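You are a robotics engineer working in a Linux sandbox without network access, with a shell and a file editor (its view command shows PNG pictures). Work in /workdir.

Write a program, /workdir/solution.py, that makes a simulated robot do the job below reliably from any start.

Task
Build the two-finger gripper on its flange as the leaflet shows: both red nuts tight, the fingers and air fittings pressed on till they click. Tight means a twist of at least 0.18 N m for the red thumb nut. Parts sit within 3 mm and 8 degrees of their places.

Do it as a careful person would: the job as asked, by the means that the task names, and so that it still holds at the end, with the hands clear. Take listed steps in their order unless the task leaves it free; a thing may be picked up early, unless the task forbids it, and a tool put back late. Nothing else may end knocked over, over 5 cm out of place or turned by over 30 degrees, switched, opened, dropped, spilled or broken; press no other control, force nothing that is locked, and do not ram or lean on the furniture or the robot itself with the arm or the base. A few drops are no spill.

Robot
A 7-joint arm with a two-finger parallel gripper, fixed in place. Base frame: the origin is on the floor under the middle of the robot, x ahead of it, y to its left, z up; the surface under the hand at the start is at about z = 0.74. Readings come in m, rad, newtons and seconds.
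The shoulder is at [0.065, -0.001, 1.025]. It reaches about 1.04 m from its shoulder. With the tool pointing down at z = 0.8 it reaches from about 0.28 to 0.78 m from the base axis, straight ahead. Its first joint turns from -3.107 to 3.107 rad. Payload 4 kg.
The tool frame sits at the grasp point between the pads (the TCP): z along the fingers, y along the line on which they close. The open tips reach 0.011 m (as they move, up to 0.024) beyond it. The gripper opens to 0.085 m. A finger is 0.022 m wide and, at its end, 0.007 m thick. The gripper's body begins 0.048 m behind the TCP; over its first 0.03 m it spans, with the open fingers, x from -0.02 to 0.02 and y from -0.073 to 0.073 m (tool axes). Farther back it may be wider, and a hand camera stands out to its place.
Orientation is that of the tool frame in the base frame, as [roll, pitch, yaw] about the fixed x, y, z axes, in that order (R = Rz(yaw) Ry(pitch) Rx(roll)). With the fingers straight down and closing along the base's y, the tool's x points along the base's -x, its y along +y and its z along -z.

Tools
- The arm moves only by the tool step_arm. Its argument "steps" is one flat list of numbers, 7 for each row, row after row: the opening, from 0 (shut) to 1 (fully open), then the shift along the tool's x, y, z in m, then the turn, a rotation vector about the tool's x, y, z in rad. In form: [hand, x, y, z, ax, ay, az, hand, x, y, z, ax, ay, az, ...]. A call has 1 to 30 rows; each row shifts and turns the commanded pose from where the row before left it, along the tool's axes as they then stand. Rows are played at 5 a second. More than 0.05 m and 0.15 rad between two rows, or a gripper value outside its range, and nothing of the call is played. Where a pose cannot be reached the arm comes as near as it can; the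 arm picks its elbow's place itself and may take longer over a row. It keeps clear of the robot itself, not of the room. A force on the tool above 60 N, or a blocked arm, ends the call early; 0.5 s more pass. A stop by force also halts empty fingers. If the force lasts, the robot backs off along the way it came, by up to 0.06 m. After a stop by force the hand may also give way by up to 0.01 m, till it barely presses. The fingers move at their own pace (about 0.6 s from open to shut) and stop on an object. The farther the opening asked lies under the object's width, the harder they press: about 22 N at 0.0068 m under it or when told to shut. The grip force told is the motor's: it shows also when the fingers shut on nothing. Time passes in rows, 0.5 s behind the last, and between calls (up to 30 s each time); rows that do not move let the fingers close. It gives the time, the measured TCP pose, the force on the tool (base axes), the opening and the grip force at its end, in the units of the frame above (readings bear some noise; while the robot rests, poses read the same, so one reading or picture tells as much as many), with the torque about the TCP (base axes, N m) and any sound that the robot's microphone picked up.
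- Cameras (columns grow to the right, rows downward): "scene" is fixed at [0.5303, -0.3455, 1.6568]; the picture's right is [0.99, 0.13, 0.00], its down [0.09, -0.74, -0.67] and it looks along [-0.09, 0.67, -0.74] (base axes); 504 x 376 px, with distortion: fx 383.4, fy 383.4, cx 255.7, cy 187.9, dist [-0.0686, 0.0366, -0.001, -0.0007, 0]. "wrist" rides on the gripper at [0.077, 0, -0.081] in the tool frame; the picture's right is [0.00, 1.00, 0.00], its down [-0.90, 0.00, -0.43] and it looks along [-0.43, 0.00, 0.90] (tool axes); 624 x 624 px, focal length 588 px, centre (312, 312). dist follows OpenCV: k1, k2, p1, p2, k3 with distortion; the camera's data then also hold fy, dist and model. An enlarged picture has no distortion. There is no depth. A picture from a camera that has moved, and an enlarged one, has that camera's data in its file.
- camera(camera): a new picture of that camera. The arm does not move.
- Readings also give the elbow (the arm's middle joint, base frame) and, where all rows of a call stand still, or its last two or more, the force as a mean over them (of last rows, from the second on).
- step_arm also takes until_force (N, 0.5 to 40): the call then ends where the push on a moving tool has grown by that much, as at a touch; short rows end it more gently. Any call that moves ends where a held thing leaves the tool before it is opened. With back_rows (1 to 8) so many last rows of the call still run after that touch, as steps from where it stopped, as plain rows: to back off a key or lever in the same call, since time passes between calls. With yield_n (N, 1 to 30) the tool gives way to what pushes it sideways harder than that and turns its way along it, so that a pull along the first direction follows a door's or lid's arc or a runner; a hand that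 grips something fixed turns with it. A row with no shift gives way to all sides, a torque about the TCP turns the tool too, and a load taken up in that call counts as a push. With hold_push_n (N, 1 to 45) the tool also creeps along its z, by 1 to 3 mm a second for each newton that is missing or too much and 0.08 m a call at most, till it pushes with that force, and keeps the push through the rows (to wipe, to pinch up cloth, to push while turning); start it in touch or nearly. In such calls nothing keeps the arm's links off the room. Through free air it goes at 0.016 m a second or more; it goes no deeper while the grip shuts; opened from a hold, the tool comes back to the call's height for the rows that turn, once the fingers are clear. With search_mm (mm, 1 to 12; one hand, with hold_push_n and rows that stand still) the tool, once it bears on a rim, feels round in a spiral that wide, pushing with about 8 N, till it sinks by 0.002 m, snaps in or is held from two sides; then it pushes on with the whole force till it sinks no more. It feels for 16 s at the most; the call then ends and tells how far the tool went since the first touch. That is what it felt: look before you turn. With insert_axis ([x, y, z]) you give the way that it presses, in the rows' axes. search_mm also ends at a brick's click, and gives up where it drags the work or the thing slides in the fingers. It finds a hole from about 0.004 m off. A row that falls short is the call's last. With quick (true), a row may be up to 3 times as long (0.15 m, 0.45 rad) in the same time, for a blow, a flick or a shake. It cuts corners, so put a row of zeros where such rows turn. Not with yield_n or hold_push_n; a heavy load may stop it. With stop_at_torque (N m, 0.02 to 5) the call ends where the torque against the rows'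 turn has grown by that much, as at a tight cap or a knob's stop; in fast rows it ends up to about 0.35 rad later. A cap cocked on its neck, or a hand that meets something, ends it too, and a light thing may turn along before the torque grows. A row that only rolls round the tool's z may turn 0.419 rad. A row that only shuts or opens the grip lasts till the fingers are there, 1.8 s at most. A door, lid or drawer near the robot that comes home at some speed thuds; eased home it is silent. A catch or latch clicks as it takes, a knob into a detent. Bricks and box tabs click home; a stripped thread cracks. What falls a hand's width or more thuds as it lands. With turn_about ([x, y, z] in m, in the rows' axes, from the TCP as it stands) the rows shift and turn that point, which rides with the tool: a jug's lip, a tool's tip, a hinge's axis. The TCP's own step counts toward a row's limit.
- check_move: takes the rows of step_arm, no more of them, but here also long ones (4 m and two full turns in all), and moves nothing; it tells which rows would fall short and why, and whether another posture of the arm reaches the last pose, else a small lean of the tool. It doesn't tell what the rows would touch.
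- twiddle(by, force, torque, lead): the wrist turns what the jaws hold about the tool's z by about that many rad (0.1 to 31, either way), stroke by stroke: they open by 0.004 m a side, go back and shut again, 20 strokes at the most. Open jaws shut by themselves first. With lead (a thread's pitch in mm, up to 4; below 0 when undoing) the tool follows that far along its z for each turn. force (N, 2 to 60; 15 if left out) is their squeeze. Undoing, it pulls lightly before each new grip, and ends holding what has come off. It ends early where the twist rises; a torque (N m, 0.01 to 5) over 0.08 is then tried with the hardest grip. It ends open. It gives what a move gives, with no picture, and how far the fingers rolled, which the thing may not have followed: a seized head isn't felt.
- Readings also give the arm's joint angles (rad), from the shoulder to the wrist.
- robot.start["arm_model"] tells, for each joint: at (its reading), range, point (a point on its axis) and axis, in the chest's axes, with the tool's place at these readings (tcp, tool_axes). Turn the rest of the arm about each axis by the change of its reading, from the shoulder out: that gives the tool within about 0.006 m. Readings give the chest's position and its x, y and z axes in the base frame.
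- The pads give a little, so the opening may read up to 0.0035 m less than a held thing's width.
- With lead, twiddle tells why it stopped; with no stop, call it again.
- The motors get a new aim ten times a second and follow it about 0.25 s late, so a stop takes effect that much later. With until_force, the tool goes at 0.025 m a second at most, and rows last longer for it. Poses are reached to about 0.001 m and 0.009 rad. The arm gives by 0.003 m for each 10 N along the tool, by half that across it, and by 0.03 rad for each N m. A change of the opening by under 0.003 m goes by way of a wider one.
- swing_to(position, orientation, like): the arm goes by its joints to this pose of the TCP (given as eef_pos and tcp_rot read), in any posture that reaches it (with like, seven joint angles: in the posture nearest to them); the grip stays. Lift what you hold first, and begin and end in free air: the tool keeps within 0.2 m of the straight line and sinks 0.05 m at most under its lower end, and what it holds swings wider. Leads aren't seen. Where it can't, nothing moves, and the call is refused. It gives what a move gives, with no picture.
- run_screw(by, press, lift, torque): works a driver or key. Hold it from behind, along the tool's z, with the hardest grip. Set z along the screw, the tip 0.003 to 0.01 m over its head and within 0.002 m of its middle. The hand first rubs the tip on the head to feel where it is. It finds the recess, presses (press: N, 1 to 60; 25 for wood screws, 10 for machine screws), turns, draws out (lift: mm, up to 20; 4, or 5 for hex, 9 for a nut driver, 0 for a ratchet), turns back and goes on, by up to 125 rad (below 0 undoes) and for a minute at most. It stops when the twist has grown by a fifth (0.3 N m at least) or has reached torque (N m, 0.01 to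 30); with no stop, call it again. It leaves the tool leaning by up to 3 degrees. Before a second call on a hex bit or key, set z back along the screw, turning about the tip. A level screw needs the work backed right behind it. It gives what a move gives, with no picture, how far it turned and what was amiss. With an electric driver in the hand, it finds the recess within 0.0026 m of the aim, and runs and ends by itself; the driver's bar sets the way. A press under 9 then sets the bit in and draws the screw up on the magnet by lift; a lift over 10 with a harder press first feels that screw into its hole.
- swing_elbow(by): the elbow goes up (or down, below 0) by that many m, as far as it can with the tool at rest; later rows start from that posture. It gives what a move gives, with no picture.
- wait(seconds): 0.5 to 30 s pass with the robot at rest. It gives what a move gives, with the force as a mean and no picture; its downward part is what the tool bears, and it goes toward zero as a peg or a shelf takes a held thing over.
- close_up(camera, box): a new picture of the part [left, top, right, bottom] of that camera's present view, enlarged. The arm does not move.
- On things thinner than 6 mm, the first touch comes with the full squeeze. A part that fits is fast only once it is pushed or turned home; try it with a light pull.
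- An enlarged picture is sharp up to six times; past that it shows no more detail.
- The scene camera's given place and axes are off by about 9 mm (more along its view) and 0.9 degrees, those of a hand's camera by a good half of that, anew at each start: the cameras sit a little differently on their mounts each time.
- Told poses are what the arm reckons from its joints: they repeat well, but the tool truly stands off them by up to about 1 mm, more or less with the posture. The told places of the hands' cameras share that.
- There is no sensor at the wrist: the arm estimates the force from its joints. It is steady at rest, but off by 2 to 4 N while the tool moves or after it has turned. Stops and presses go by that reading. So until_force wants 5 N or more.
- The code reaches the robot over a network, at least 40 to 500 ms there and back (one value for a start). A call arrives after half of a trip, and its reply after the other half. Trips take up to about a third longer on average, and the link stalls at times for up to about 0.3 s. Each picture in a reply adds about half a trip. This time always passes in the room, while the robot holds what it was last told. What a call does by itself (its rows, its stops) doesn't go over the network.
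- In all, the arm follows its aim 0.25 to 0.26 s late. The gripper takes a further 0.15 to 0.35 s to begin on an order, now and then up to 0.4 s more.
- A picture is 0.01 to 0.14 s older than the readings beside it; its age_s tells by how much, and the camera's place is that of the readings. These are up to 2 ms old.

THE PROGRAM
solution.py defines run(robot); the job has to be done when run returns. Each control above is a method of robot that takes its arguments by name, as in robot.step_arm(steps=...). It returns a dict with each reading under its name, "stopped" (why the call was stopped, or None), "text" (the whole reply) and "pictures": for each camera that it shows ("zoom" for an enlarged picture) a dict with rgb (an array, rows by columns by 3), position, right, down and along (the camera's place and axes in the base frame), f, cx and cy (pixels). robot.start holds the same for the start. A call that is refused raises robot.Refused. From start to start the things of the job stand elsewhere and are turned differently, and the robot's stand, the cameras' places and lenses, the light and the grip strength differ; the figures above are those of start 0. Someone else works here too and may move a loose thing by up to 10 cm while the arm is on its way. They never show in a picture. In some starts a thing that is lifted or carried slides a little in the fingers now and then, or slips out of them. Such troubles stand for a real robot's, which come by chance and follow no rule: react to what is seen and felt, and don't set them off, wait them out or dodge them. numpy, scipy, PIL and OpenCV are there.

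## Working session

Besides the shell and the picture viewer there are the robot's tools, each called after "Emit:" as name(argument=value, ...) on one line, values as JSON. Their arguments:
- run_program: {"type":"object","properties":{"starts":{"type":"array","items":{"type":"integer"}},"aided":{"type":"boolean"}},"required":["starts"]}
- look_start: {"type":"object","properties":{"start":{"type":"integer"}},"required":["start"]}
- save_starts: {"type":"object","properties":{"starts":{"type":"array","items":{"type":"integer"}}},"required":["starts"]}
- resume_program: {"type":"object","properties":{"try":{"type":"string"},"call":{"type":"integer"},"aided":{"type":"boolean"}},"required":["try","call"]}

Start 0 reads:
t: 0.0
eef_pos: [0.1928, 0.4156, 1.0982]
tcp_rot: [3.141, 0.0, 3.14]
ft_force: [0.0, 0.0, 0.0]
ft_torque: [0.0, 0.0, 0.0]
finger_gap: 0.0851
finger_force: 0.0
joint angles: [1.328, 0.293, 0.098, 1.342, -0.028, 1.508, 1.908]
elbow: [0.095, 0.1171, 1.4271]
chest position: [-0.0002, -0.0, 1.0248]
chest axes: [[1.0, 0.0, 0.0], [0.0, 1.0, 0.0], [0.0, 0.0, 1.0]]
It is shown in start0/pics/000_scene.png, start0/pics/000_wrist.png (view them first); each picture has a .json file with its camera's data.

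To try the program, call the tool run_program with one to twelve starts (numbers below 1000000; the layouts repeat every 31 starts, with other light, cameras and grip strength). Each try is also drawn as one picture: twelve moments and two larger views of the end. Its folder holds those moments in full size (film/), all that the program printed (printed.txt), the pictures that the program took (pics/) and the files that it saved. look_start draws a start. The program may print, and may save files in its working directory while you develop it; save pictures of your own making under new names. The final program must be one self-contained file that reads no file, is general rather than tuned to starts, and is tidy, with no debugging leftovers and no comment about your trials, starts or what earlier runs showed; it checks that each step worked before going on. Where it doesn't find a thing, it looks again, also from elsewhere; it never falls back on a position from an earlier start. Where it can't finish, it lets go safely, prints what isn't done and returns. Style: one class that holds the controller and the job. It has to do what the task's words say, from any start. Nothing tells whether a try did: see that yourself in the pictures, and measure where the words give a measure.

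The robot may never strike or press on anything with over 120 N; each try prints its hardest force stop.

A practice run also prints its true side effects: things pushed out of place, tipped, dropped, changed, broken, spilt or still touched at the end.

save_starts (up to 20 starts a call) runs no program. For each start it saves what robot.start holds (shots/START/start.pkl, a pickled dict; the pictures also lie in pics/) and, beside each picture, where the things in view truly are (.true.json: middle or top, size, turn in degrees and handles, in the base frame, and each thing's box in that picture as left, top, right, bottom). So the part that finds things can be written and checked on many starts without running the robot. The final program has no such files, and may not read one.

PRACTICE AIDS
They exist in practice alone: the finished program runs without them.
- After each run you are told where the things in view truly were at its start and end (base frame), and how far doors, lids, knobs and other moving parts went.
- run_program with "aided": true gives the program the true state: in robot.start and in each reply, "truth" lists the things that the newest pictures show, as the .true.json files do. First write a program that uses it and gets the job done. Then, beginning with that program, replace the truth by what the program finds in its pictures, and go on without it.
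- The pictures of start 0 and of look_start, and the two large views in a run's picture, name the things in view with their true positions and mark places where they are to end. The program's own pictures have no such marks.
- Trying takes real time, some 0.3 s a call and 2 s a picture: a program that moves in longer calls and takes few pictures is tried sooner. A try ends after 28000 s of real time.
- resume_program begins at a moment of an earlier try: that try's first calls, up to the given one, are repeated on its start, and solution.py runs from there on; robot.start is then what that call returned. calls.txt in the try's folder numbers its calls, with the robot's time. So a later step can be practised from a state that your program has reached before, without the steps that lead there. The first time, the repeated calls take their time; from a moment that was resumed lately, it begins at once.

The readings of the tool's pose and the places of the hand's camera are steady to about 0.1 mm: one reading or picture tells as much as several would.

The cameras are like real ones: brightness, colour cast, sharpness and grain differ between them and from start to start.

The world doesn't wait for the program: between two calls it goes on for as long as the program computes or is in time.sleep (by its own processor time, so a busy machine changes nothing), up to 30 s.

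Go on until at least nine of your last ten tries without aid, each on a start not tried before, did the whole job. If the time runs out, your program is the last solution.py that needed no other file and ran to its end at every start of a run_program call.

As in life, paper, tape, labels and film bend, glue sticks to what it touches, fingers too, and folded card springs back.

```bash
cd /workdir; ls -laR . | head -50; cat start0/pics/*.json; nproc; free -g
```

```text
.:
total 16
drwxr-xr-x  4 agent agent 4096 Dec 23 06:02 .
drwxr-xr-x 22 root  root  4096 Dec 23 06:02 ..
drwxr-xr-x  2 agent agent 4096 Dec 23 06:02 pics
drwxr-xr-x  3 agent agent 4096 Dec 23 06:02 start0

./pics:
total 8
drwxr-xr-x 2 agent agent 4096 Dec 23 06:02 .
drwxr-xr-x 4 agent agent 4096 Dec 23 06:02 ..

./start0:
total 12
drwxr-xr-x 3 agent agent 4096 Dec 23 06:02 .
drwxr-xr-x 4 agent agent 4096 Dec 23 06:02 ..
drwxr-xr-x 2 agent agent 4096 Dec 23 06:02 pics

./start0/pics:
total 920
drwxr-xr-x 2 agent agent   4096 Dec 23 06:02 .
drwxr-xr-x 3 agent agent   4096 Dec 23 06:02 ..
-rw-r--r-- 1 agent agent    276 Jan  1  1970 000_scene.json
-rw-r--r-- 1 agent agent 333093 Jan  1  1970 000_scene.png
-rw-r--r-- 1 agent agent    191 Jan  1  1970 000_wrist.json
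-rw-r--r-- 1 agent agent 587647 Jan  1  1970 000_wrist.png
{"position": [0.5303, -0.3455, 1.6568], "right": [0.9918, 0.1277, 0.0], "down": [0.0948, -0.7358, -0.6705], "along": [-0.0856, 0.665, -0.7419], "f": 383.4, "cx": 255.7, "cy": 187.9, "fy": 383.4, "dist": [-0.0686, 0.0366, -0.001, -0.0007, 0], "model": "radial", "age_s": 0.046}{"position": [0.1155, 0.4155, 1.1808], "right": [0.0022, 1.0, 0.0018], "down": [0.9028, -0.0028, 0.43], "along": [0.43, 0.0006, -0.9028], "f": 588.0, "cx": 312.0, "cy": 312.0, "age_s": 0.028}2
               total        used        free      shared  buff/cache   available
Mem:               3           0           3           0           0           3
Swap:              0           0           0
```

View /workdir/start0/pics/000_scene.png

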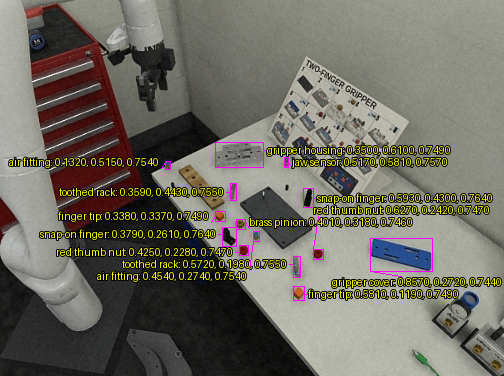

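View /workdir/start0/pics/000_wrist.png

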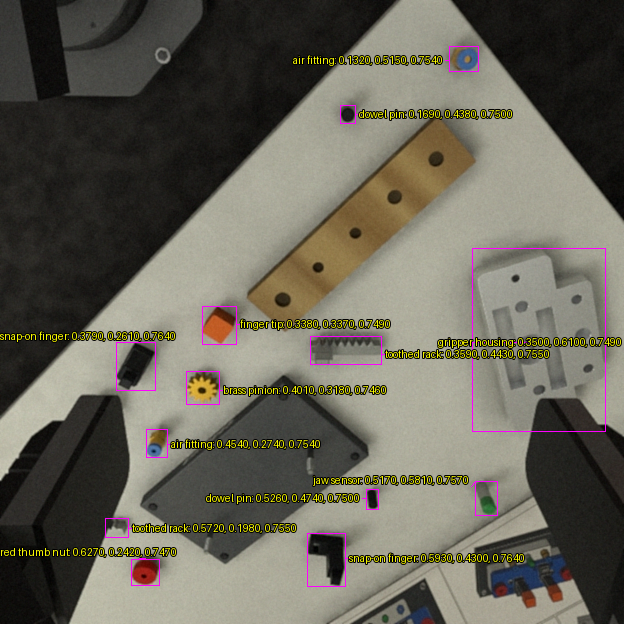

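Emit:
save_starts(starts=[0,1,2,3,4,5,6,7,8,9,10,11,12,13,14,15])

```text
shots/0: start.pkl, pics/000_scene.true.json, pics/000_wrist.true.json
shots/1: start.pkl, pics/000_scene.true.json, pics/000_wrist.true.json
shots/2: start.pkl, pics/000_scene.true.json, pics/000_wrist.true.json
shots/3: start.pkl, pics/000_scene.true.json, pics/000_wrist.true.json
shots/4: start.pkl, pics/000_scene.true.json, pics/000_wrist.true.json
shots/5: start.pkl, pics/000_scene.true.json, pics/000_wrist.true.json
shots/6: start.pkl, pics/000_scene.true.json, pics/000_wrist.true.json
shots/7: start.pkl, pics/000_scene.true.json, pics/000_wrist.true.json
shots/8: start.pkl, pics/000_scene.true.json, pics/000_wrist.true.json
shots/9: start.pkl, pics/000_scene.true.json, pics/000_wrist.true.json
shots/10: start.pkl, pics/000_scene.true.json, pics/000_wrist.true.json
shots/11: start.pkl, pics/000_scene.true.json, pics/000_wrist.true.json
shots/12: start.pkl, pics/000_scene.true.json, pics/000_wrist.true.json
shots/13: start.pkl, pics/000_scene.true.json, pics/000_wrist.true.json
shots/14: start.pkl, pics/000_scene.true.json, pics/000_wrist.true.json
shots/15: start.pkl, pics/000_scene.true.json, pics/000_wrist.true.json
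```

```bash
cd /workdir; ls -R shots | head -30; ls pics | head; python3 -c "
import pickle
d=pickle.load(open('shots/0/start.pkl','rb'))
for k,v in d.items():
    if k!='pictures': print(k,':',v)
for k,v in d['pictures'].items(): print(k,{a:b for a,b in v.items() if a!='rgb'})
"; python3 -V; python3 -c "import cv2,scipy,numpy;print(cv2.__version__,scipy.__version__,numpy.__version__)"; pip list 2>/dev/null
```

```text
shots:
0
1
10
11
12
13
14
15
2
3
4
5
6
7
8
9

shots/0:
pics
start.pkl

shots/0/pics:
000_scene.json
000_scene.png
000_scene.true.json
000_wrist.json
000_wrist.png
000_wrist.true.json

stopped : None
text : t: 0.0
eef_pos: [0.1928, 0.4156, 1.0982]
tcp_rot: [3.141, 0.0, 3.14]
ft_force: [0.0, 0.0, 0.0]
ft_torque: [0.0, 0.0, 0.0]
finger_gap: 0.0851
finger_force: 0.0
joint angles: [1.328, 0.293, 0.098, 1.342, -0.028, 1.508, 1.908]
elbow: [0.095, 0.1171, 1.4271]
chest position: [-0.0002, -0.0, 1.0248]
chest axes: [[1.0, 0.0, 0.0], [0.0, 1.0, 0.0], [0.0, 0.0, 1.0]]
t : 0.0
eef_pos : [0.1928, 0.4156, 1.0982]
tcp_rot : [3.141, 0.0, 3.14]
ft_force : [0.0, 0.0, 0.0]
ft_torque : [0.0, 0.0, 0.0]
finger_gap : 0.0851
finger_force : 0.0
joint angles : [1.328, 0.293, 0.098, 1.342, -0.028, 1.508, 1.908]
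elbow : [0.095, 0.1171, 1.4271]
chest position : [-0.0002, -0.0, 1.0248]
chest axes : [[1.0, 0.0, 0.0], [0.0, 1.0, 0.0], [0.0, 0.0, 1.0]]
arm_model : {'at': [1.32767, 0.29287, 0.09791, 1.34146, -0.02775, 1.50796, 1.90782], 'range': [[-3.05433, 3.05433], [-2.19911, 2.19911], [-3.05433, 3.05433], [0.03491, 2.53073], [-3.05433, 3.05433], [-2.04204, 2.04204], [-3.05433, 3.05433]], 'point': [[0.06, 0.0, -0.1284], [0.0652, -0.0013, 0.0], [0.086, 0.0561, 0.2014], [0.0946, 0.1172, 0.4027], [0.1577, 0.3155, 0.3895], [0.1927, 0.4153, 0.383], [0.1927, 0.4154, 0.2155]], 'axis': [[0.0, 0.0, 1.0], [-0.9706, 0.2407, 0.0], [-0.0695, -0.2802, -0.9574], [-0.9434, 0.3304, -0.0282], [-0.3316, -0.9414, 0.0621], [-0.9432, 0.3322, -0.0006], [-0.0008, -0.0005, 1.0]], 'slides': [False, False, False, False, False, False, False], 'tcp': [0.1928, 0.4155, 0.0735], 'tool_axes': [[-1.0, 0.0015, -0.0008], [0.0015, 1.0, 0.0005], [0.0008, 0.0005, -1.0]]}
scene {'position': array([ 0.5303, -0.3455,  1.6568]), 'right': array([0.9918, 0.1277, 0.    ]), 'down': array([ 0.0948, -0.7358, -0.6705]), 'along': array([-0.0856,  0.665 , -0.7419]), 'f': 383.4, 'cx': 255.7, 'cy': 187.9, 'fy': 383.4, 'dist': array([-0.0686,  0.0366, -0.001 , -0.0007,  0.    ]), 'model': 'radial', 'age_s': 0.046}
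wrist {'position': array([0.1155, 0.4155, 1.1808]), 'right': array([0.0022, 1.    , 0.0018]), 'down': array([ 0.9028, -0.0028,  0.43  ]), 'along': array([ 4.300e-01,  6.000e-04, -9.028e-01]), 'f': 588.0, 'cx': 312.0, 'cy': 312.0, 'age_s': 0.028}
Python 3.13.15
4.12.0 1.16.1 2.3.5
```

```bash
cd /workdir; cat shots/0/pics/000_scene.true.json; echo; cat shots/0/pics/000_wrist.true.json; python3 -c "
from PIL import Image
W=Image.new('RGB',(504*4,376*4))
for i in range(16):
    W.paste(Image.open(f'shots/{i}/pics/000_scene.png'),((i%4)*504,(i//4)*376))
W.save('/tmp/m.png')
W=Image.new('RGB',(500*4,500*4))
for i in range(16):
    W.paste(Image.open(f'shots/{i}/pics/000_wrist.png').resize((500,500)),((i%4)*500,(i//4)*500))
W.save('/tmp/m2.png')
"
```

```text
{"time_s": 0.0, "things": [{"name": "gripper housing", "centre": [0.35, 0.61, 0.749], "size": [0.16, 0.085, 0.018], "yaw": -160.0, "tilt": 0, "foot_top_z": [0.74, 0.758], "box": [215, 142, 263, 167]}, {"name": "brass pinion", "centre": [0.401, 0.318, 0.746], "size": [0.027, 0.027, 0.011], "yaw": -93.0, "tilt": 0, "foot_top_z": [0.74, 0.751], "box": [236, 219, 245, 229]}, {"name": "gripper cover", "centre": [0.857, 0.272, 0.744], "size": [0.16, 0.058, 0.008], "yaw": -10.0, "tilt": 0, "foot_top_z": [0.74, 0.748], "box": [370, 238, 432, 271]}, {"name": "toothed rack", "centre": [0.572, 0.198, 0.755], "size": [0.06, 0.013, 0.03], "yaw": -81.0, "tilt": 0, "foot_top_z": [0.74, 0.77], "box": [293, 256, 300, 277]}, {"name": "dowel pin", "centre": [0.526, 0.474, 0.75], "size": [0.01, 0.01, 0.02], "yaw": 74.0, "tilt": 0, "foot_top_z": [0.74, 0.759]}, {"name": "finger tip", "centre": [0.338, 0.337, 0.749], "size": [0.02, 0.02, 0.018], "yaw": -126.0, "tilt": 0, "foot_top_z": [0.74, 0.758], "box": [215, 211, 225, 221]}, {"name": "toothed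 rack", "centre": [0.359, 0.443, 0.755], "size": [0.06, 0.013, 0.03], "yaw": -89.0, "tilt": 0, "foot_top_z": [0.74, 0.77], "box": [230, 183, 236, 200]}, {"name": "dowel pin", "centre": [0.169, 0.438, 0.75], "size": [0.01, 0.01, 0.02], "yaw": -6.0, "tilt": 0, "foot_top_z": [0.74, 0.759]}, {"name": "finger tip", "centre": [0.581, 0.119, 0.749], "size": [0.02, 0.02, 0.018], "yaw": -127.0, "tilt": 0, "foot_top_z": [0.74, 0.758], "box": [293, 286, 304, 300]}, {"name": "jaw sensor", "centre": [0.517, 0.581, 0.757], "size": [0.013, 0.013, 0.034], "yaw": -27.0, "tilt": 0, "foot_top_z": [0.74, 0.774], "box": [284, 157, 288, 167]}, {"name": "snap-on finger", "centre": [0.379, 0.261, 0.764], "size": [0.02, 0.035, 0.049], "yaw": -121.0, "tilt": 0, "foot_top_z": [0.74, 0.789], "box": [222, 227, 236, 246]}, {"name": "red thumb nut", "centre": [0.425, 0.228, 0.747], "size": [0.026, 0.026, 0.015], "yaw": 40.0, "tilt": 0, "foot_top_z": [0.74, 0.755], "box": [239, 245, 248, 255]}, {"name": "air fitting", "centre": [0.132, 0.515, 0.754], "size": [0.016, 0.014, 0.029], "yaw": -109.0, "tilt": 0, "foot_top_z": [0.74, 0.769], "box": [165, 161, 170, 169]}, {"name": "snap-on finger", "centre": [0.593, 0.43, 0.764], "size": [0.02, 0.035, 0.049], "yaw": 171.0, "tilt": 0, "foot_top_z": [0.74, 0.789], "box": [303, 188, 313, 207]}, {"name": "red thumb nut", "centre": [0.627, 0.242, 0.747], "size": [0.026, 0.026, 0.015], "yaw": -171.0, "tilt": 0, "foot_top_z": [0.74, 0.755], "box": [313, 249, 323, 259]}, {"name": "air fitting", "centre": [0.454, 0.274, 0.754], "size": [0.016, 0.014, 0.029], "yaw": 84.0, "tilt": 0, "foot_top_z": [0.74, 0.769], "box": [253, 231, 259, 241]}]}
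{"time_s": 0.0, "things": [{"name": "gripper housing", "centre": [0.35, 0.61, 0.749], "size": [0.16, 0.085, 0.018], "yaw": -160.0, "tilt": 0, "foot_top_z": [0.74, 0.758], "box": [472, 248, 605, 431]}, {"name": "brass pinion", "centre": [0.401, 0.318, 0.746], "size": [0.027, 0.027, 0.011], "yaw": -93.0, "tilt": 0, "foot_top_z": [0.74, 0.751], "box": [186, 371, 219, 404]}, {"name": "gripper cover", "centre": [0.857, 0.272, 0.744], "size": [0.16, 0.058, 0.008], "yaw": -10.0, "tilt": 0, "foot_top_z": [0.74, 0.748]}, {"name": "toothed rack", "centre": [0.572, 0.198, 0.755], "size": [0.06, 0.013, 0.03], "yaw": -81.0, "tilt": 0, "foot_top_z": [0.74, 0.77], "box": [105, 518, 128, 537]}, {"name": "dowel pin", "centre": [0.526, 0.474, 0.75], "size": [0.01, 0.01, 0.02], "yaw": 74.0, "tilt": 0, "foot_top_z": [0.74, 0.759], "box": [366, 489, 378, 509]}, {"name": "finger tip", "centre": [0.338, 0.337, 0.749], "size": [0.02, 0.02, 0.018], "yaw": -126.0, "tilt": 0, "foot_top_z": [0.74, 0.758], "box": [202, 306, 236, 344]}, {"name": "toothed rack", "centre": [0.359, 0.443, 0.755], "size": [0.06, 0.013, 0.03], "yaw": -89.0, "tilt": 0, "foot_top_z": [0.74, 0.77], "box": [310, 336, 381, 364]}, {"name": "dowel pin", "centre": [0.169, 0.438, 0.75], "size": [0.01, 0.01, 0.02], "yaw": -6.0, "tilt": 0, "foot_top_z": [0.74, 0.759], "box": [340, 105, 355, 123]}, {"name": "finger tip", "centre": [0.581, 0.119, 0.749], "size": [0.02, 0.02, 0.018], "yaw": -127.0, "tilt": 0, "foot_top_z": [0.74, 0.758]}, {"name": "jaw sensor", "centre": [0.517, 0.581, 0.757], "size": [0.013, 0.013, 0.034], "yaw": -27.0, "tilt": 0, "foot_top_z": [0.74, 0.774], "box": [475, 481, 497, 515]}, {"name": "snap-on finger", "centre": [0.379, 0.261, 0.764], "size": [0.02, 0.035, 0.049], "yaw": -121.0, "tilt": 0, "foot_top_z": [0.74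, 0.789], "box": [116, 342, 155, 390]}, {"name": "red thumb nut", "centre": [0.425, 0.228, 0.747], "size": [0.026, 0.026, 0.015], "yaw": 40.0, "tilt": 0, "foot_top_z": [0.74, 0.755]}, {"name": "air fitting", "centre": [0.132, 0.515, 0.754], "size": [0.016, 0.014, 0.029], "yaw": -109.0, "tilt": 0, "foot_top_z": [0.74, 0.769], "box": [449, 46, 478, 71]}, {"name": "snap-on finger", "centre": [0.593, 0.43, 0.764], "size": [0.02, 0.035, 0.049], "yaw": 171.0, "tilt": 0, "foot_top_z": [0.74, 0.789], "box": [307, 533, 345, 586]}, {"name": "red thumb nut", "centre": [0.627, 0.242, 0.747], "size": [0.026, 0.026, 0.015], "yaw": -171.0, "tilt": 0, "foot_top_z": [0.74, 0.755], "box": [131, 559, 159, 585]}, {"name": "air fitting", "centre": [0.454, 0.274, 0.754], "size": [0.016, 0.014, 0.029], "yaw": 84.0, "tilt": 0, "foot_top_z": [0.74, 0.769], "box": [146, 429, 167, 457]}]}
```

View /tmp/m.png

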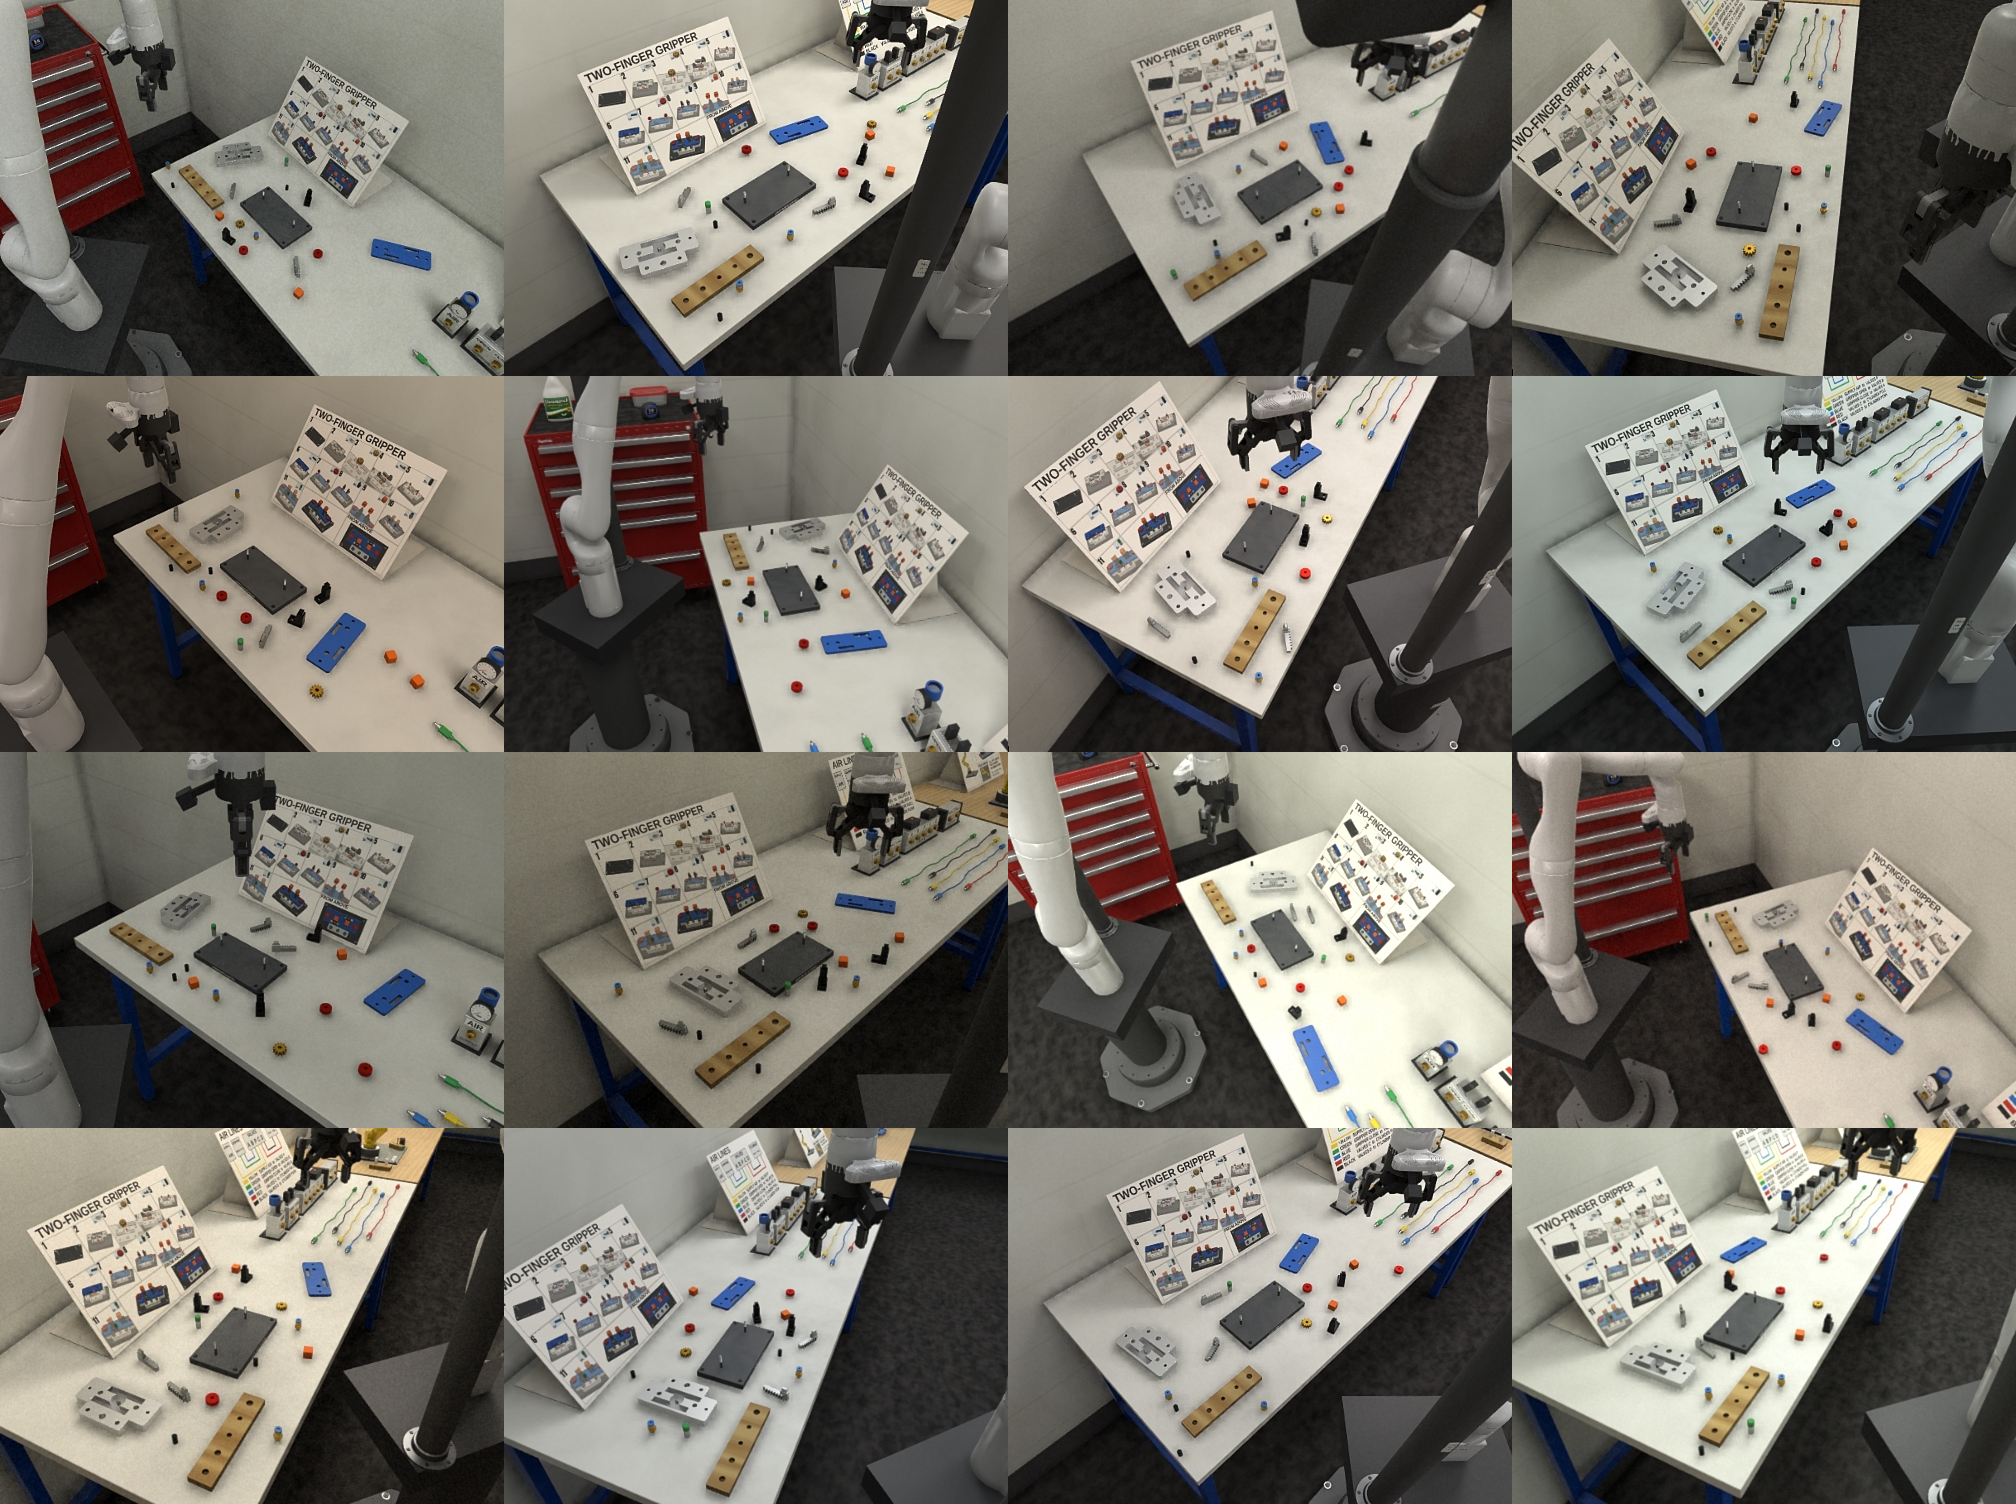

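View /tmp/m2.png

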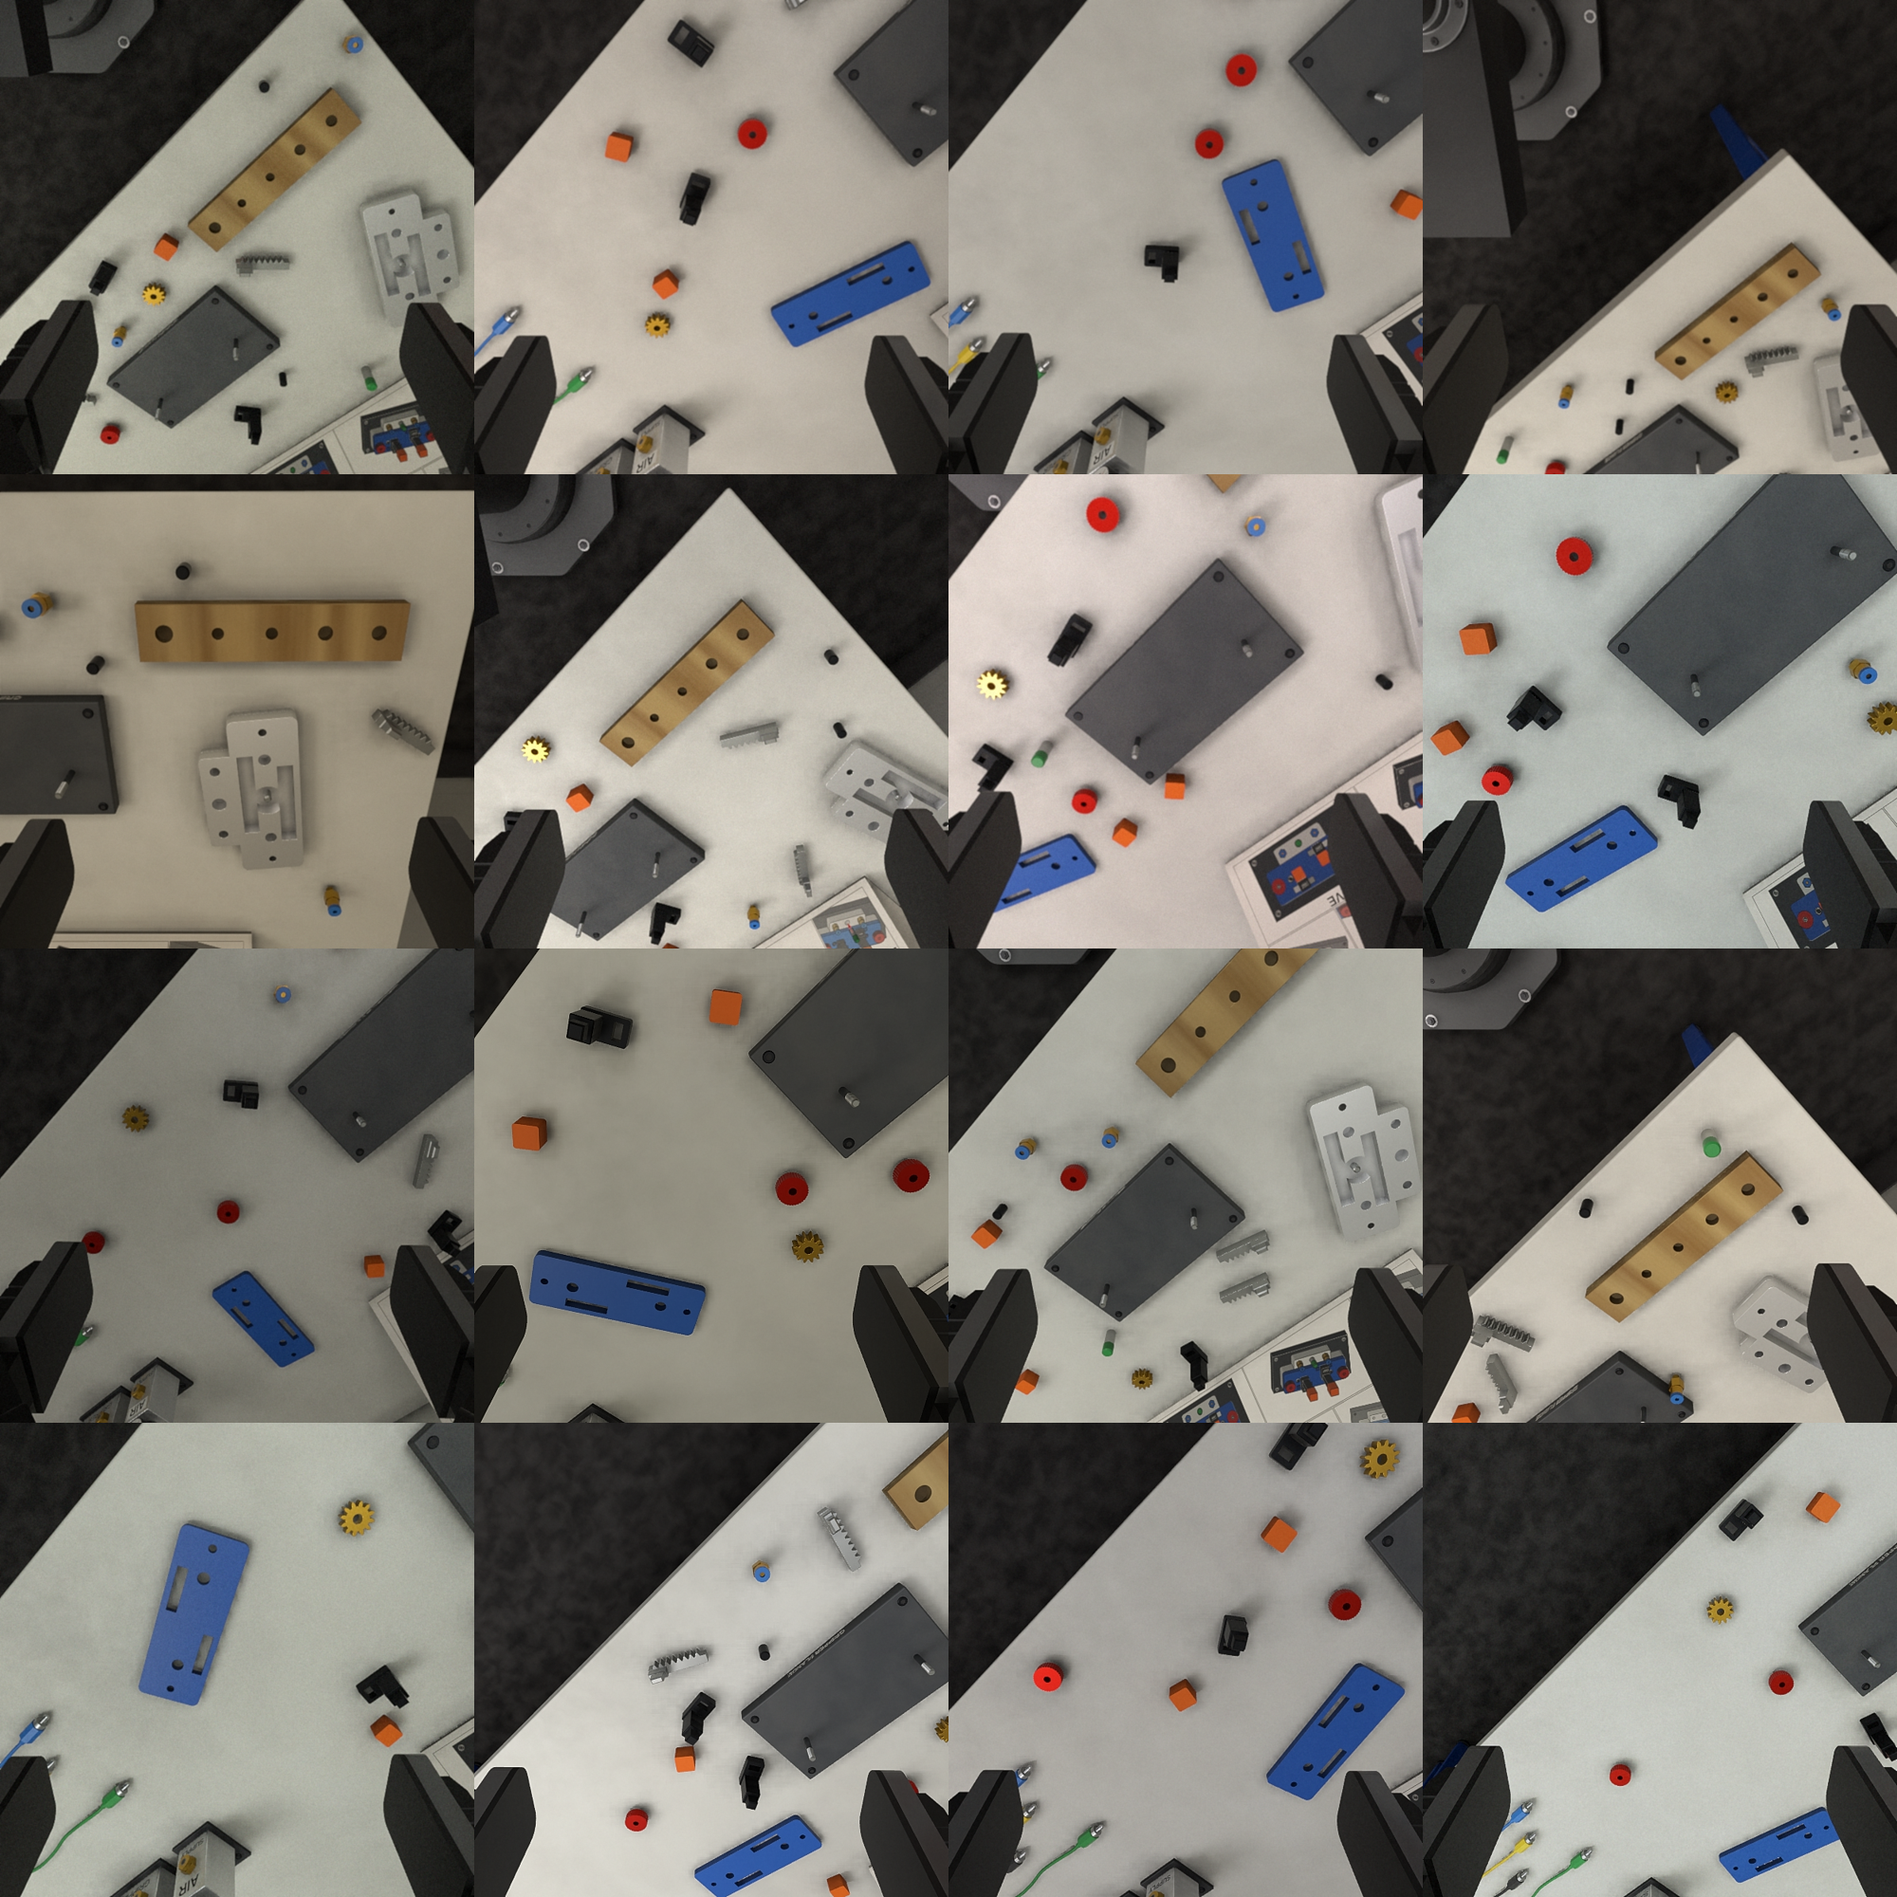

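```bash
cd /workdir; cat > solution.py <<'EOF'
import numpy as np
from PIL import Image
def run(robot):
    print([m for m in dir(robot) if not m.startswith('_')])
    i=0
    for box in ([70,10,270,200],[80,50,160,130],[140,35,220,115],[185,20,265,100],[100,100,190,190],[160,80,250,170],[200,60,280,140]):
        r=robot.close_up(camera='scene',box=box)
        print(r['text'], {k:(v if k!='rgb' else v.shape) for k,v in r['pictures']['zoom'].items()})
EOF
python3 -c "
import pickle
for i in range(16):
    d=pickle.load(open(f'shots/{i}/start.pkl','rb'))
    print(i,d['eef_pos'],d['tcp_rot'],d['joint angles'],d['chest position'],d['arm_model']['point'][1],d['pictures']['wrist']['f'],d['pictures']['wrist']['rgb'].shape,d['pictures']['scene']['position'],d['pictures']['scene']['f'], d['pictures']['wrist'].get('dist'))
"
```

```text
0 [0.1928, 0.4156, 1.0982] [3.141, 0.0, 3.14] [1.328, 0.293, 0.098, 1.342, -0.028, 1.508, 1.908] [-0.0002, -0.0, 1.0248] [0.0652, -0.0013, 0.0] 588.0 (624, 624, 3) [ 0.5303 -0.3455  1.6568] 383.4 None
1 [0.4339, 0.1453, 1.0589] [3.142, 0.0, -3.142] [-0.272, 0.34, -0.888, 1.538, 0.265, 1.391, 2.506] [0.0, -0.0001, 1.0249] [0.0585, -0.0052, 0.0] 588.0 (624, 624, 3) [-0.3727  0.332   1.4967] 448.8 None
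2 [0.485, 0.1274, 1.0564] [3.142, 0.0, -3.141] [-0.361, 0.531, -1.091, 1.405, 0.468, 1.484, 2.429] [0.0002, -0.0001, 1.025] [0.0581, -0.005, 0.0] 588.0 (624, 624, 3) [-0.2284  0.2567  1.5944] 396.6 None
3 [0.0394, 0.3745, 1.0721] [3.14, 0.0, 3.141] [1.613, 0.157, -0.012, 1.6, 0.002, 1.382, 1.518] [0.0, 0.0001, 1.0247] [0.0654, 0.0002, 0.0] 588.0 (624, 624, 3) [-0.1042  0.7129  1.4589] 428.7 None
4 [0.4829, 0.2593, 1.0035] [3.14, 0.002, -3.142] [0.337, 0.504, -0.344, 1.36, 0.169, 1.304, 2.456] [0.0002, 0.0001, 1.0246] [0.0618, -0.0051, 0.0] 588.0 (624, 624, 3) [ 0.1004 -0.5119  1.5386] 445.6 None
5 [0.1296, 0.441, 1.0703] [3.14, 0.002, 3.141] [1.428, 0.326, 0.023, 1.384, -0.007, 1.429, 1.737] [0.0001, -0.0, 1.0248] [0.0653, -0.0008, 0.0] 588.0 (624, 624, 3) [ 0.9322 -0.6348  1.5764] 468.6 None
6 [0.2858, 0.3602, 1.0477] [-3.141, 0.0, 3.142] [0.984, 0.288, -0.031, 1.511, 0.009, 1.344, 2.124] [0.0001, -0.0001, 1.0248] [0.0645, -0.003, 0.0] 588.0 (624, 624, 3) [-0.2986  0.5486  1.5677] 428.8 None
7 [0.4021, 0.3233, 1.0022] [-3.142, -0.002, 3.14] [0.66, 0.429, -0.141, 1.459, 0.061, 1.262, 2.332] [0.0001, -0.0001, 1.0248] [0.0633, -0.0042, 0.0] 588.0 (624, 624, 3) [-0.3623  0.4136  1.5121] 415.8 None
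8 [0.3942, 0.2367, 1.105] [-3.141, 0.0, -3.141] [0.483, 0.237, -0.171, 1.4, 0.04, 1.508, 2.489] [-0.0002, 0.0001, 1.0248] [0.0625, -0.0048, 0.0] 588.0 (624, 624, 3) [ 0.3686 -0.4593  1.4649] 468.5 None
9 [0.5124, 0.1814, 1.0006] [3.142, -0.001, -3.14] [0.0, 0.539, -0.632, 1.389, 0.318, 1.316, 2.501] [-0.0, 0.0, 1.0247] [0.06, -0.0054, 0.0] 588.0 (624, 624, 3) [-0.3084  0.3861  1.3901] 453.0 None
10 [0.3142, 0.3358, 1.0755] [-3.141, 0.0, 3.141] [0.897, 0.265, -0.031, 1.454, 0.009, 1.422, 2.213] [-0.0, 0.0001, 1.0249] [0.0642, -0.0034, 0.0] 588.0 (624, 624, 3) [ 0.64   -0.3413  1.6103] 350.0 None
11 [0.1797, 0.4231, 1.007] [-3.142, 0.0, 3.142] [1.304, 0.347, 0.016, 1.56, -0.005, 1.234, 1.855] [0.0001, -0.0001, 1.0247] [0.0652, -0.0014, 0.0] 588.0 (624, 624, 3) [ 0.8269 -0.5595  1.8256] 468.6 None
12 [0.4353, 0.1486, 1.0359] [3.141, 0.0, 3.141] [-0.349, 0.422, -1.054, 1.585, 0.374, 1.354, 2.393] [-0.0002, 0.0, 1.0249] [0.0582, -0.0051, 0.0] 588.0 (624, 624, 3) [-0.3789  0.5945  1.3695] 441.2 None
13 [0.3947, 0.1793, 1.0663] [3.14, -0.002, 3.14] [-0.073, 0.236, -0.707, 1.585, 0.152, 1.379, 2.491] [0.0001, 0.0, 1.0249] [0.0596, -0.0054, 0.0] 588.0 (624, 624, 3) [-0.1468  0.562   1.4051] 414.2 None
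14 [0.4408, 0.1319, 1.0423] [-3.142, 0.002, -3.14] [-0.408, 0.424, -1.084, 1.573, 0.382, 1.375, 2.429] [0.0002, -0.0, 1.0249] [0.0579, -0.0049, 0.0] 588.0 (624, 624, 3) [-0.2625  0.4088  1.5879] 408.9 None
15 [0.4406, 0.1052, 1.1051] [3.138, 0.0, 3.14] [-0.555, 0.436, -1.272, 1.422, 0.414, 1.58, 2.456] [0.0, 0.0002, 1.0248] [0.0572, -0.0046, 0.0] 588.0 (624, 624, 3) [-0.3292  0.5853  1.4252] 444.4 None
```

Emit:
run_program(starts=[1])

```text
start 1: the program ran to its end; ended at 4 s after 7 calls; force stops 0; side effects: none; picture: runs/002_start1/film.png
truly, at the start (base frame, m): gripper housing middle [0.165, 0.577, 0.749], turned -64.0 degrees; brass pinion middle [0.648, 0.087, 0.746], turned -7.0 degrees; gripper cover middle [0.612, 0.291, 0.744], turned -59.0 degrees; toothed rack middle [0.321, 0.231, 0.755], turned -58.0 degrees; dowel pin middle [0.253, 0.473, 0.75], turned -91.0 degrees; finger tip middle [0.593, 0.099, 0.749], turned 35.0 degrees; toothed rack middle [0.336, 0.56, 0.755], turned 169.0 degrees; dowel pin middle [0.03, 0.435, 0.75], turned -21.0 degrees; finger tip middle [0.451, 0.064, 0.749], turned 164.0 degrees; jaw sensor middle [0.296, 0.495, 0.757], turned 140.0 degrees; snap-on finger middle [0.366, 0.129, 0.764], turned 144.0 degrees; red thumb nut middle [0.439, 0.182, 0.747], turned 74.0 degrees; air fitting middle [0.227, 0.308, 0.754], turned -102.0 degrees; snap-on finger middle [0.496, 0.13, 0.764], turned 69.0 degrees; red thumb nut middle [0.512, 0.427, 0.747], turned -96.0 degrees; air fitting middle [0.095, 0.404, 0.754], turned 153.0 degrees
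truly, at the end (base frame, m): gripper housing middle [0.165, 0.577, 0.749], turned -64.0 degrees; brass pinion middle [0.648, 0.087, 0.746], turned -7.0 degrees; gripper cover middle [0.612, 0.291, 0.744], turned -59.0 degrees; toothed rack middle [0.321, 0.231, 0.755], turned -58.0 degrees; dowel pin middle [0.253, 0.473, 0.75], turned -91.0 degrees; finger tip middle [0.593, 0.099, 0.749], turned 35.0 degrees; toothed rack middle [0.336, 0.56, 0.755], turned 169.0 degrees; dowel pin middle [0.03, 0.435, 0.75], turned -21.0 degrees; finger tip middle [0.451, 0.064, 0.749], turned 164.0 degrees; jaw sensor middle [0.296, 0.495, 0.757], turned 140.0 degrees; snap-on finger middle [0.366, 0.129, 0.764], turned 144.0 degrees; red thumb nut middle [0.439, 0.182, 0.747], turned 74.0 degrees; air fitting middle [0.227, 0.308, 0.754], turned -102.0 degrees; snap-on finger middle [0.496, 0.13, 0.764], turned 69.0 degrees; red thumb nut middle [0.512, 0.427, 0.747], turned -96.0 degrees; air fitting middle [0.095, 0.404, 0.754], turned 153.0 degrees
['Refused', 'start']
1.95 times; it has an f, cx and cy of its own {'position': array([-0.3727,  0.332 ,  1.4967]), 'right': array([ 0.0589, -0.9983,  0.    ]), 'down': array([-0.7024, -0.0414, -0.7105]), 'along': array([ 0.7093,  0.0418, -0.7036]), 'f': 874.2, 'cx': 421.8, 'cy': 352.4, 'age_s': 0.061, 'rgb': (376, 504, 3)}
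4.61 times; it has an f, cx and cy of its own {'position': array([-0.3727,  0.332 ,  1.4967]), 'right': array([ 0.0589, -0.9983,  0.    ]), 'down': array([-0.7024, -0.0414, -0.7105]), 'along': array([ 0.7093,  0.0418, -0.7036]), 'f': 2069.7, 'cx': 884.0, 'cy': 644.3, 'age_s': 0.094, 'rgb': (376, 504, 3)}
4.63 times; it has an f, cx and cy of its own {'position': array([-0.3727,  0.332 ,  1.4967]), 'right': array([ 0.0589, -0.9983,  0.    ]), 'down': array([-0.7024, -0.0414, -0.7105]), 'along': array([ 0.7093,  0.0418, -0.7036]), 'f': 2076.1, 'cx': 604.9, 'cy': 714.3, 'age_s': 0.07, 'rgb': (376, 504, 3)}
4.63 times; it has an f, cx and cy of its own {'position': array([-0.3727,  0.332 ,  1.4967]), 'right': array([ 0.0589, -0.9983,  0.    ]), 'down': array([-0.7024, -0.0414, -0.7105]), 'along': array([ 0.7093,  0.0418, -0.7036]), 'f': 2076.1, 'cx': 395.1, 'cy': 783.9, 'age_s': 0.093, 'rgb': (376, 504, 3)}
4.14 times; it has an f, cx and cy of its own {'position': array([-0.3727,  0.332 ,  1.4967]), 'right': array([ 0.0589, -0.9983,  0.    ]), 'down': array([-0.7024, -0.0414, -0.7105]), 'along': array([ 0.7093,  0.0418, -0.7036]), 'f': 1859.6, 'cx': 713.6, 'cy': 367.4, 'age_s': 0.106, 'rgb': (376, 504, 3)}
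4.15 times; it has an f, cx and cy of its own {'position': array([-0.3727,  0.332 ,  1.4967]), 'right': array([ 0.0589, -0.9983,  0.    ]), 'down': array([-0.7024, -0.0414, -0.7105]), 'along': array([ 0.7093,  0.0418, -0.7036]), 'f': 1863.0, 'cx': 463.5, 'cy': 450.5, 'age_s': 0.109, 'rgb': (376, 504, 3)}
4.67 times; it has an f, cx and cy of its own {'position': array([-0.3727,  0.332 ,  1.4967]), 'right': array([ 0.0589, -0.9983,  0.    ]), 'down': array([-0.7024, -0.0414, -0.7105]), 'along': array([ 0.7093,  0.0418, -0.7036]), 'f': 2095.4, 'cx': 325.7, 'cy': 600.2, 'age_s': 0.122, 'rgb': (376, 504, 3)}
```

```bash
cd /workdir; ls -R runs/002_start1; cat runs/002_start1/calls.txt; python3 -c "
from PIL import Image
import glob
fs=sorted(glob.glob('runs/002_start1/pics/*zoom*.png'))
print(fs)
W=Image.new('RGB',(504*3,376*3))
for i,f in enumerate(fs):
    W.paste(Image.open(f),((i%3)*504,(i//3)*376))
W.save('/tmp/m.png')"
```

```text
runs/002_start1:
calls.txt
film
film.png
pics
printed.txt
solution.py

runs/002_start1/film:
00_0s.png
01_0s.png
02_0s.png
03_0s.png
04_0s.png
05_0s.png
06_4s.png
07_4s.png
08_4s.png
09_4s.png
10_4s.png
11_4s.png

runs/002_start1/pics:
000_scene.json
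000_scene.png
000_wrist.json
000_wrist.png
001_zoom.json
001_zoom.png
002_zoom.json
002_zoom.png
003_zoom.json
003_zoom.png
004_zoom.json
004_zoom.png
005_zoom.json
005_zoom.png
006_zoom.json
006_zoom.png
007_zoom.json
007_zoom.png
1 0.2 s close_up
2 0.8 s close_up
3 1.5 s close_up
4 2.1 s close_up
5 2.7 s close_up
6 3.3 s close_up
7 3.9 s close_up
['runs/002_start1/pics/001_zoom.png', 'runs/002_start1/pics/002_zoom.png', 'runs/002_start1/pics/003_zoom.png', 'runs/002_start1/pics/004_zoom.png', 'runs/002_start1/pics/005_zoom.png', 'runs/002_start1/pics/006_zoom.png', 'runs/002_start1/pics/007_zoom.png']
```

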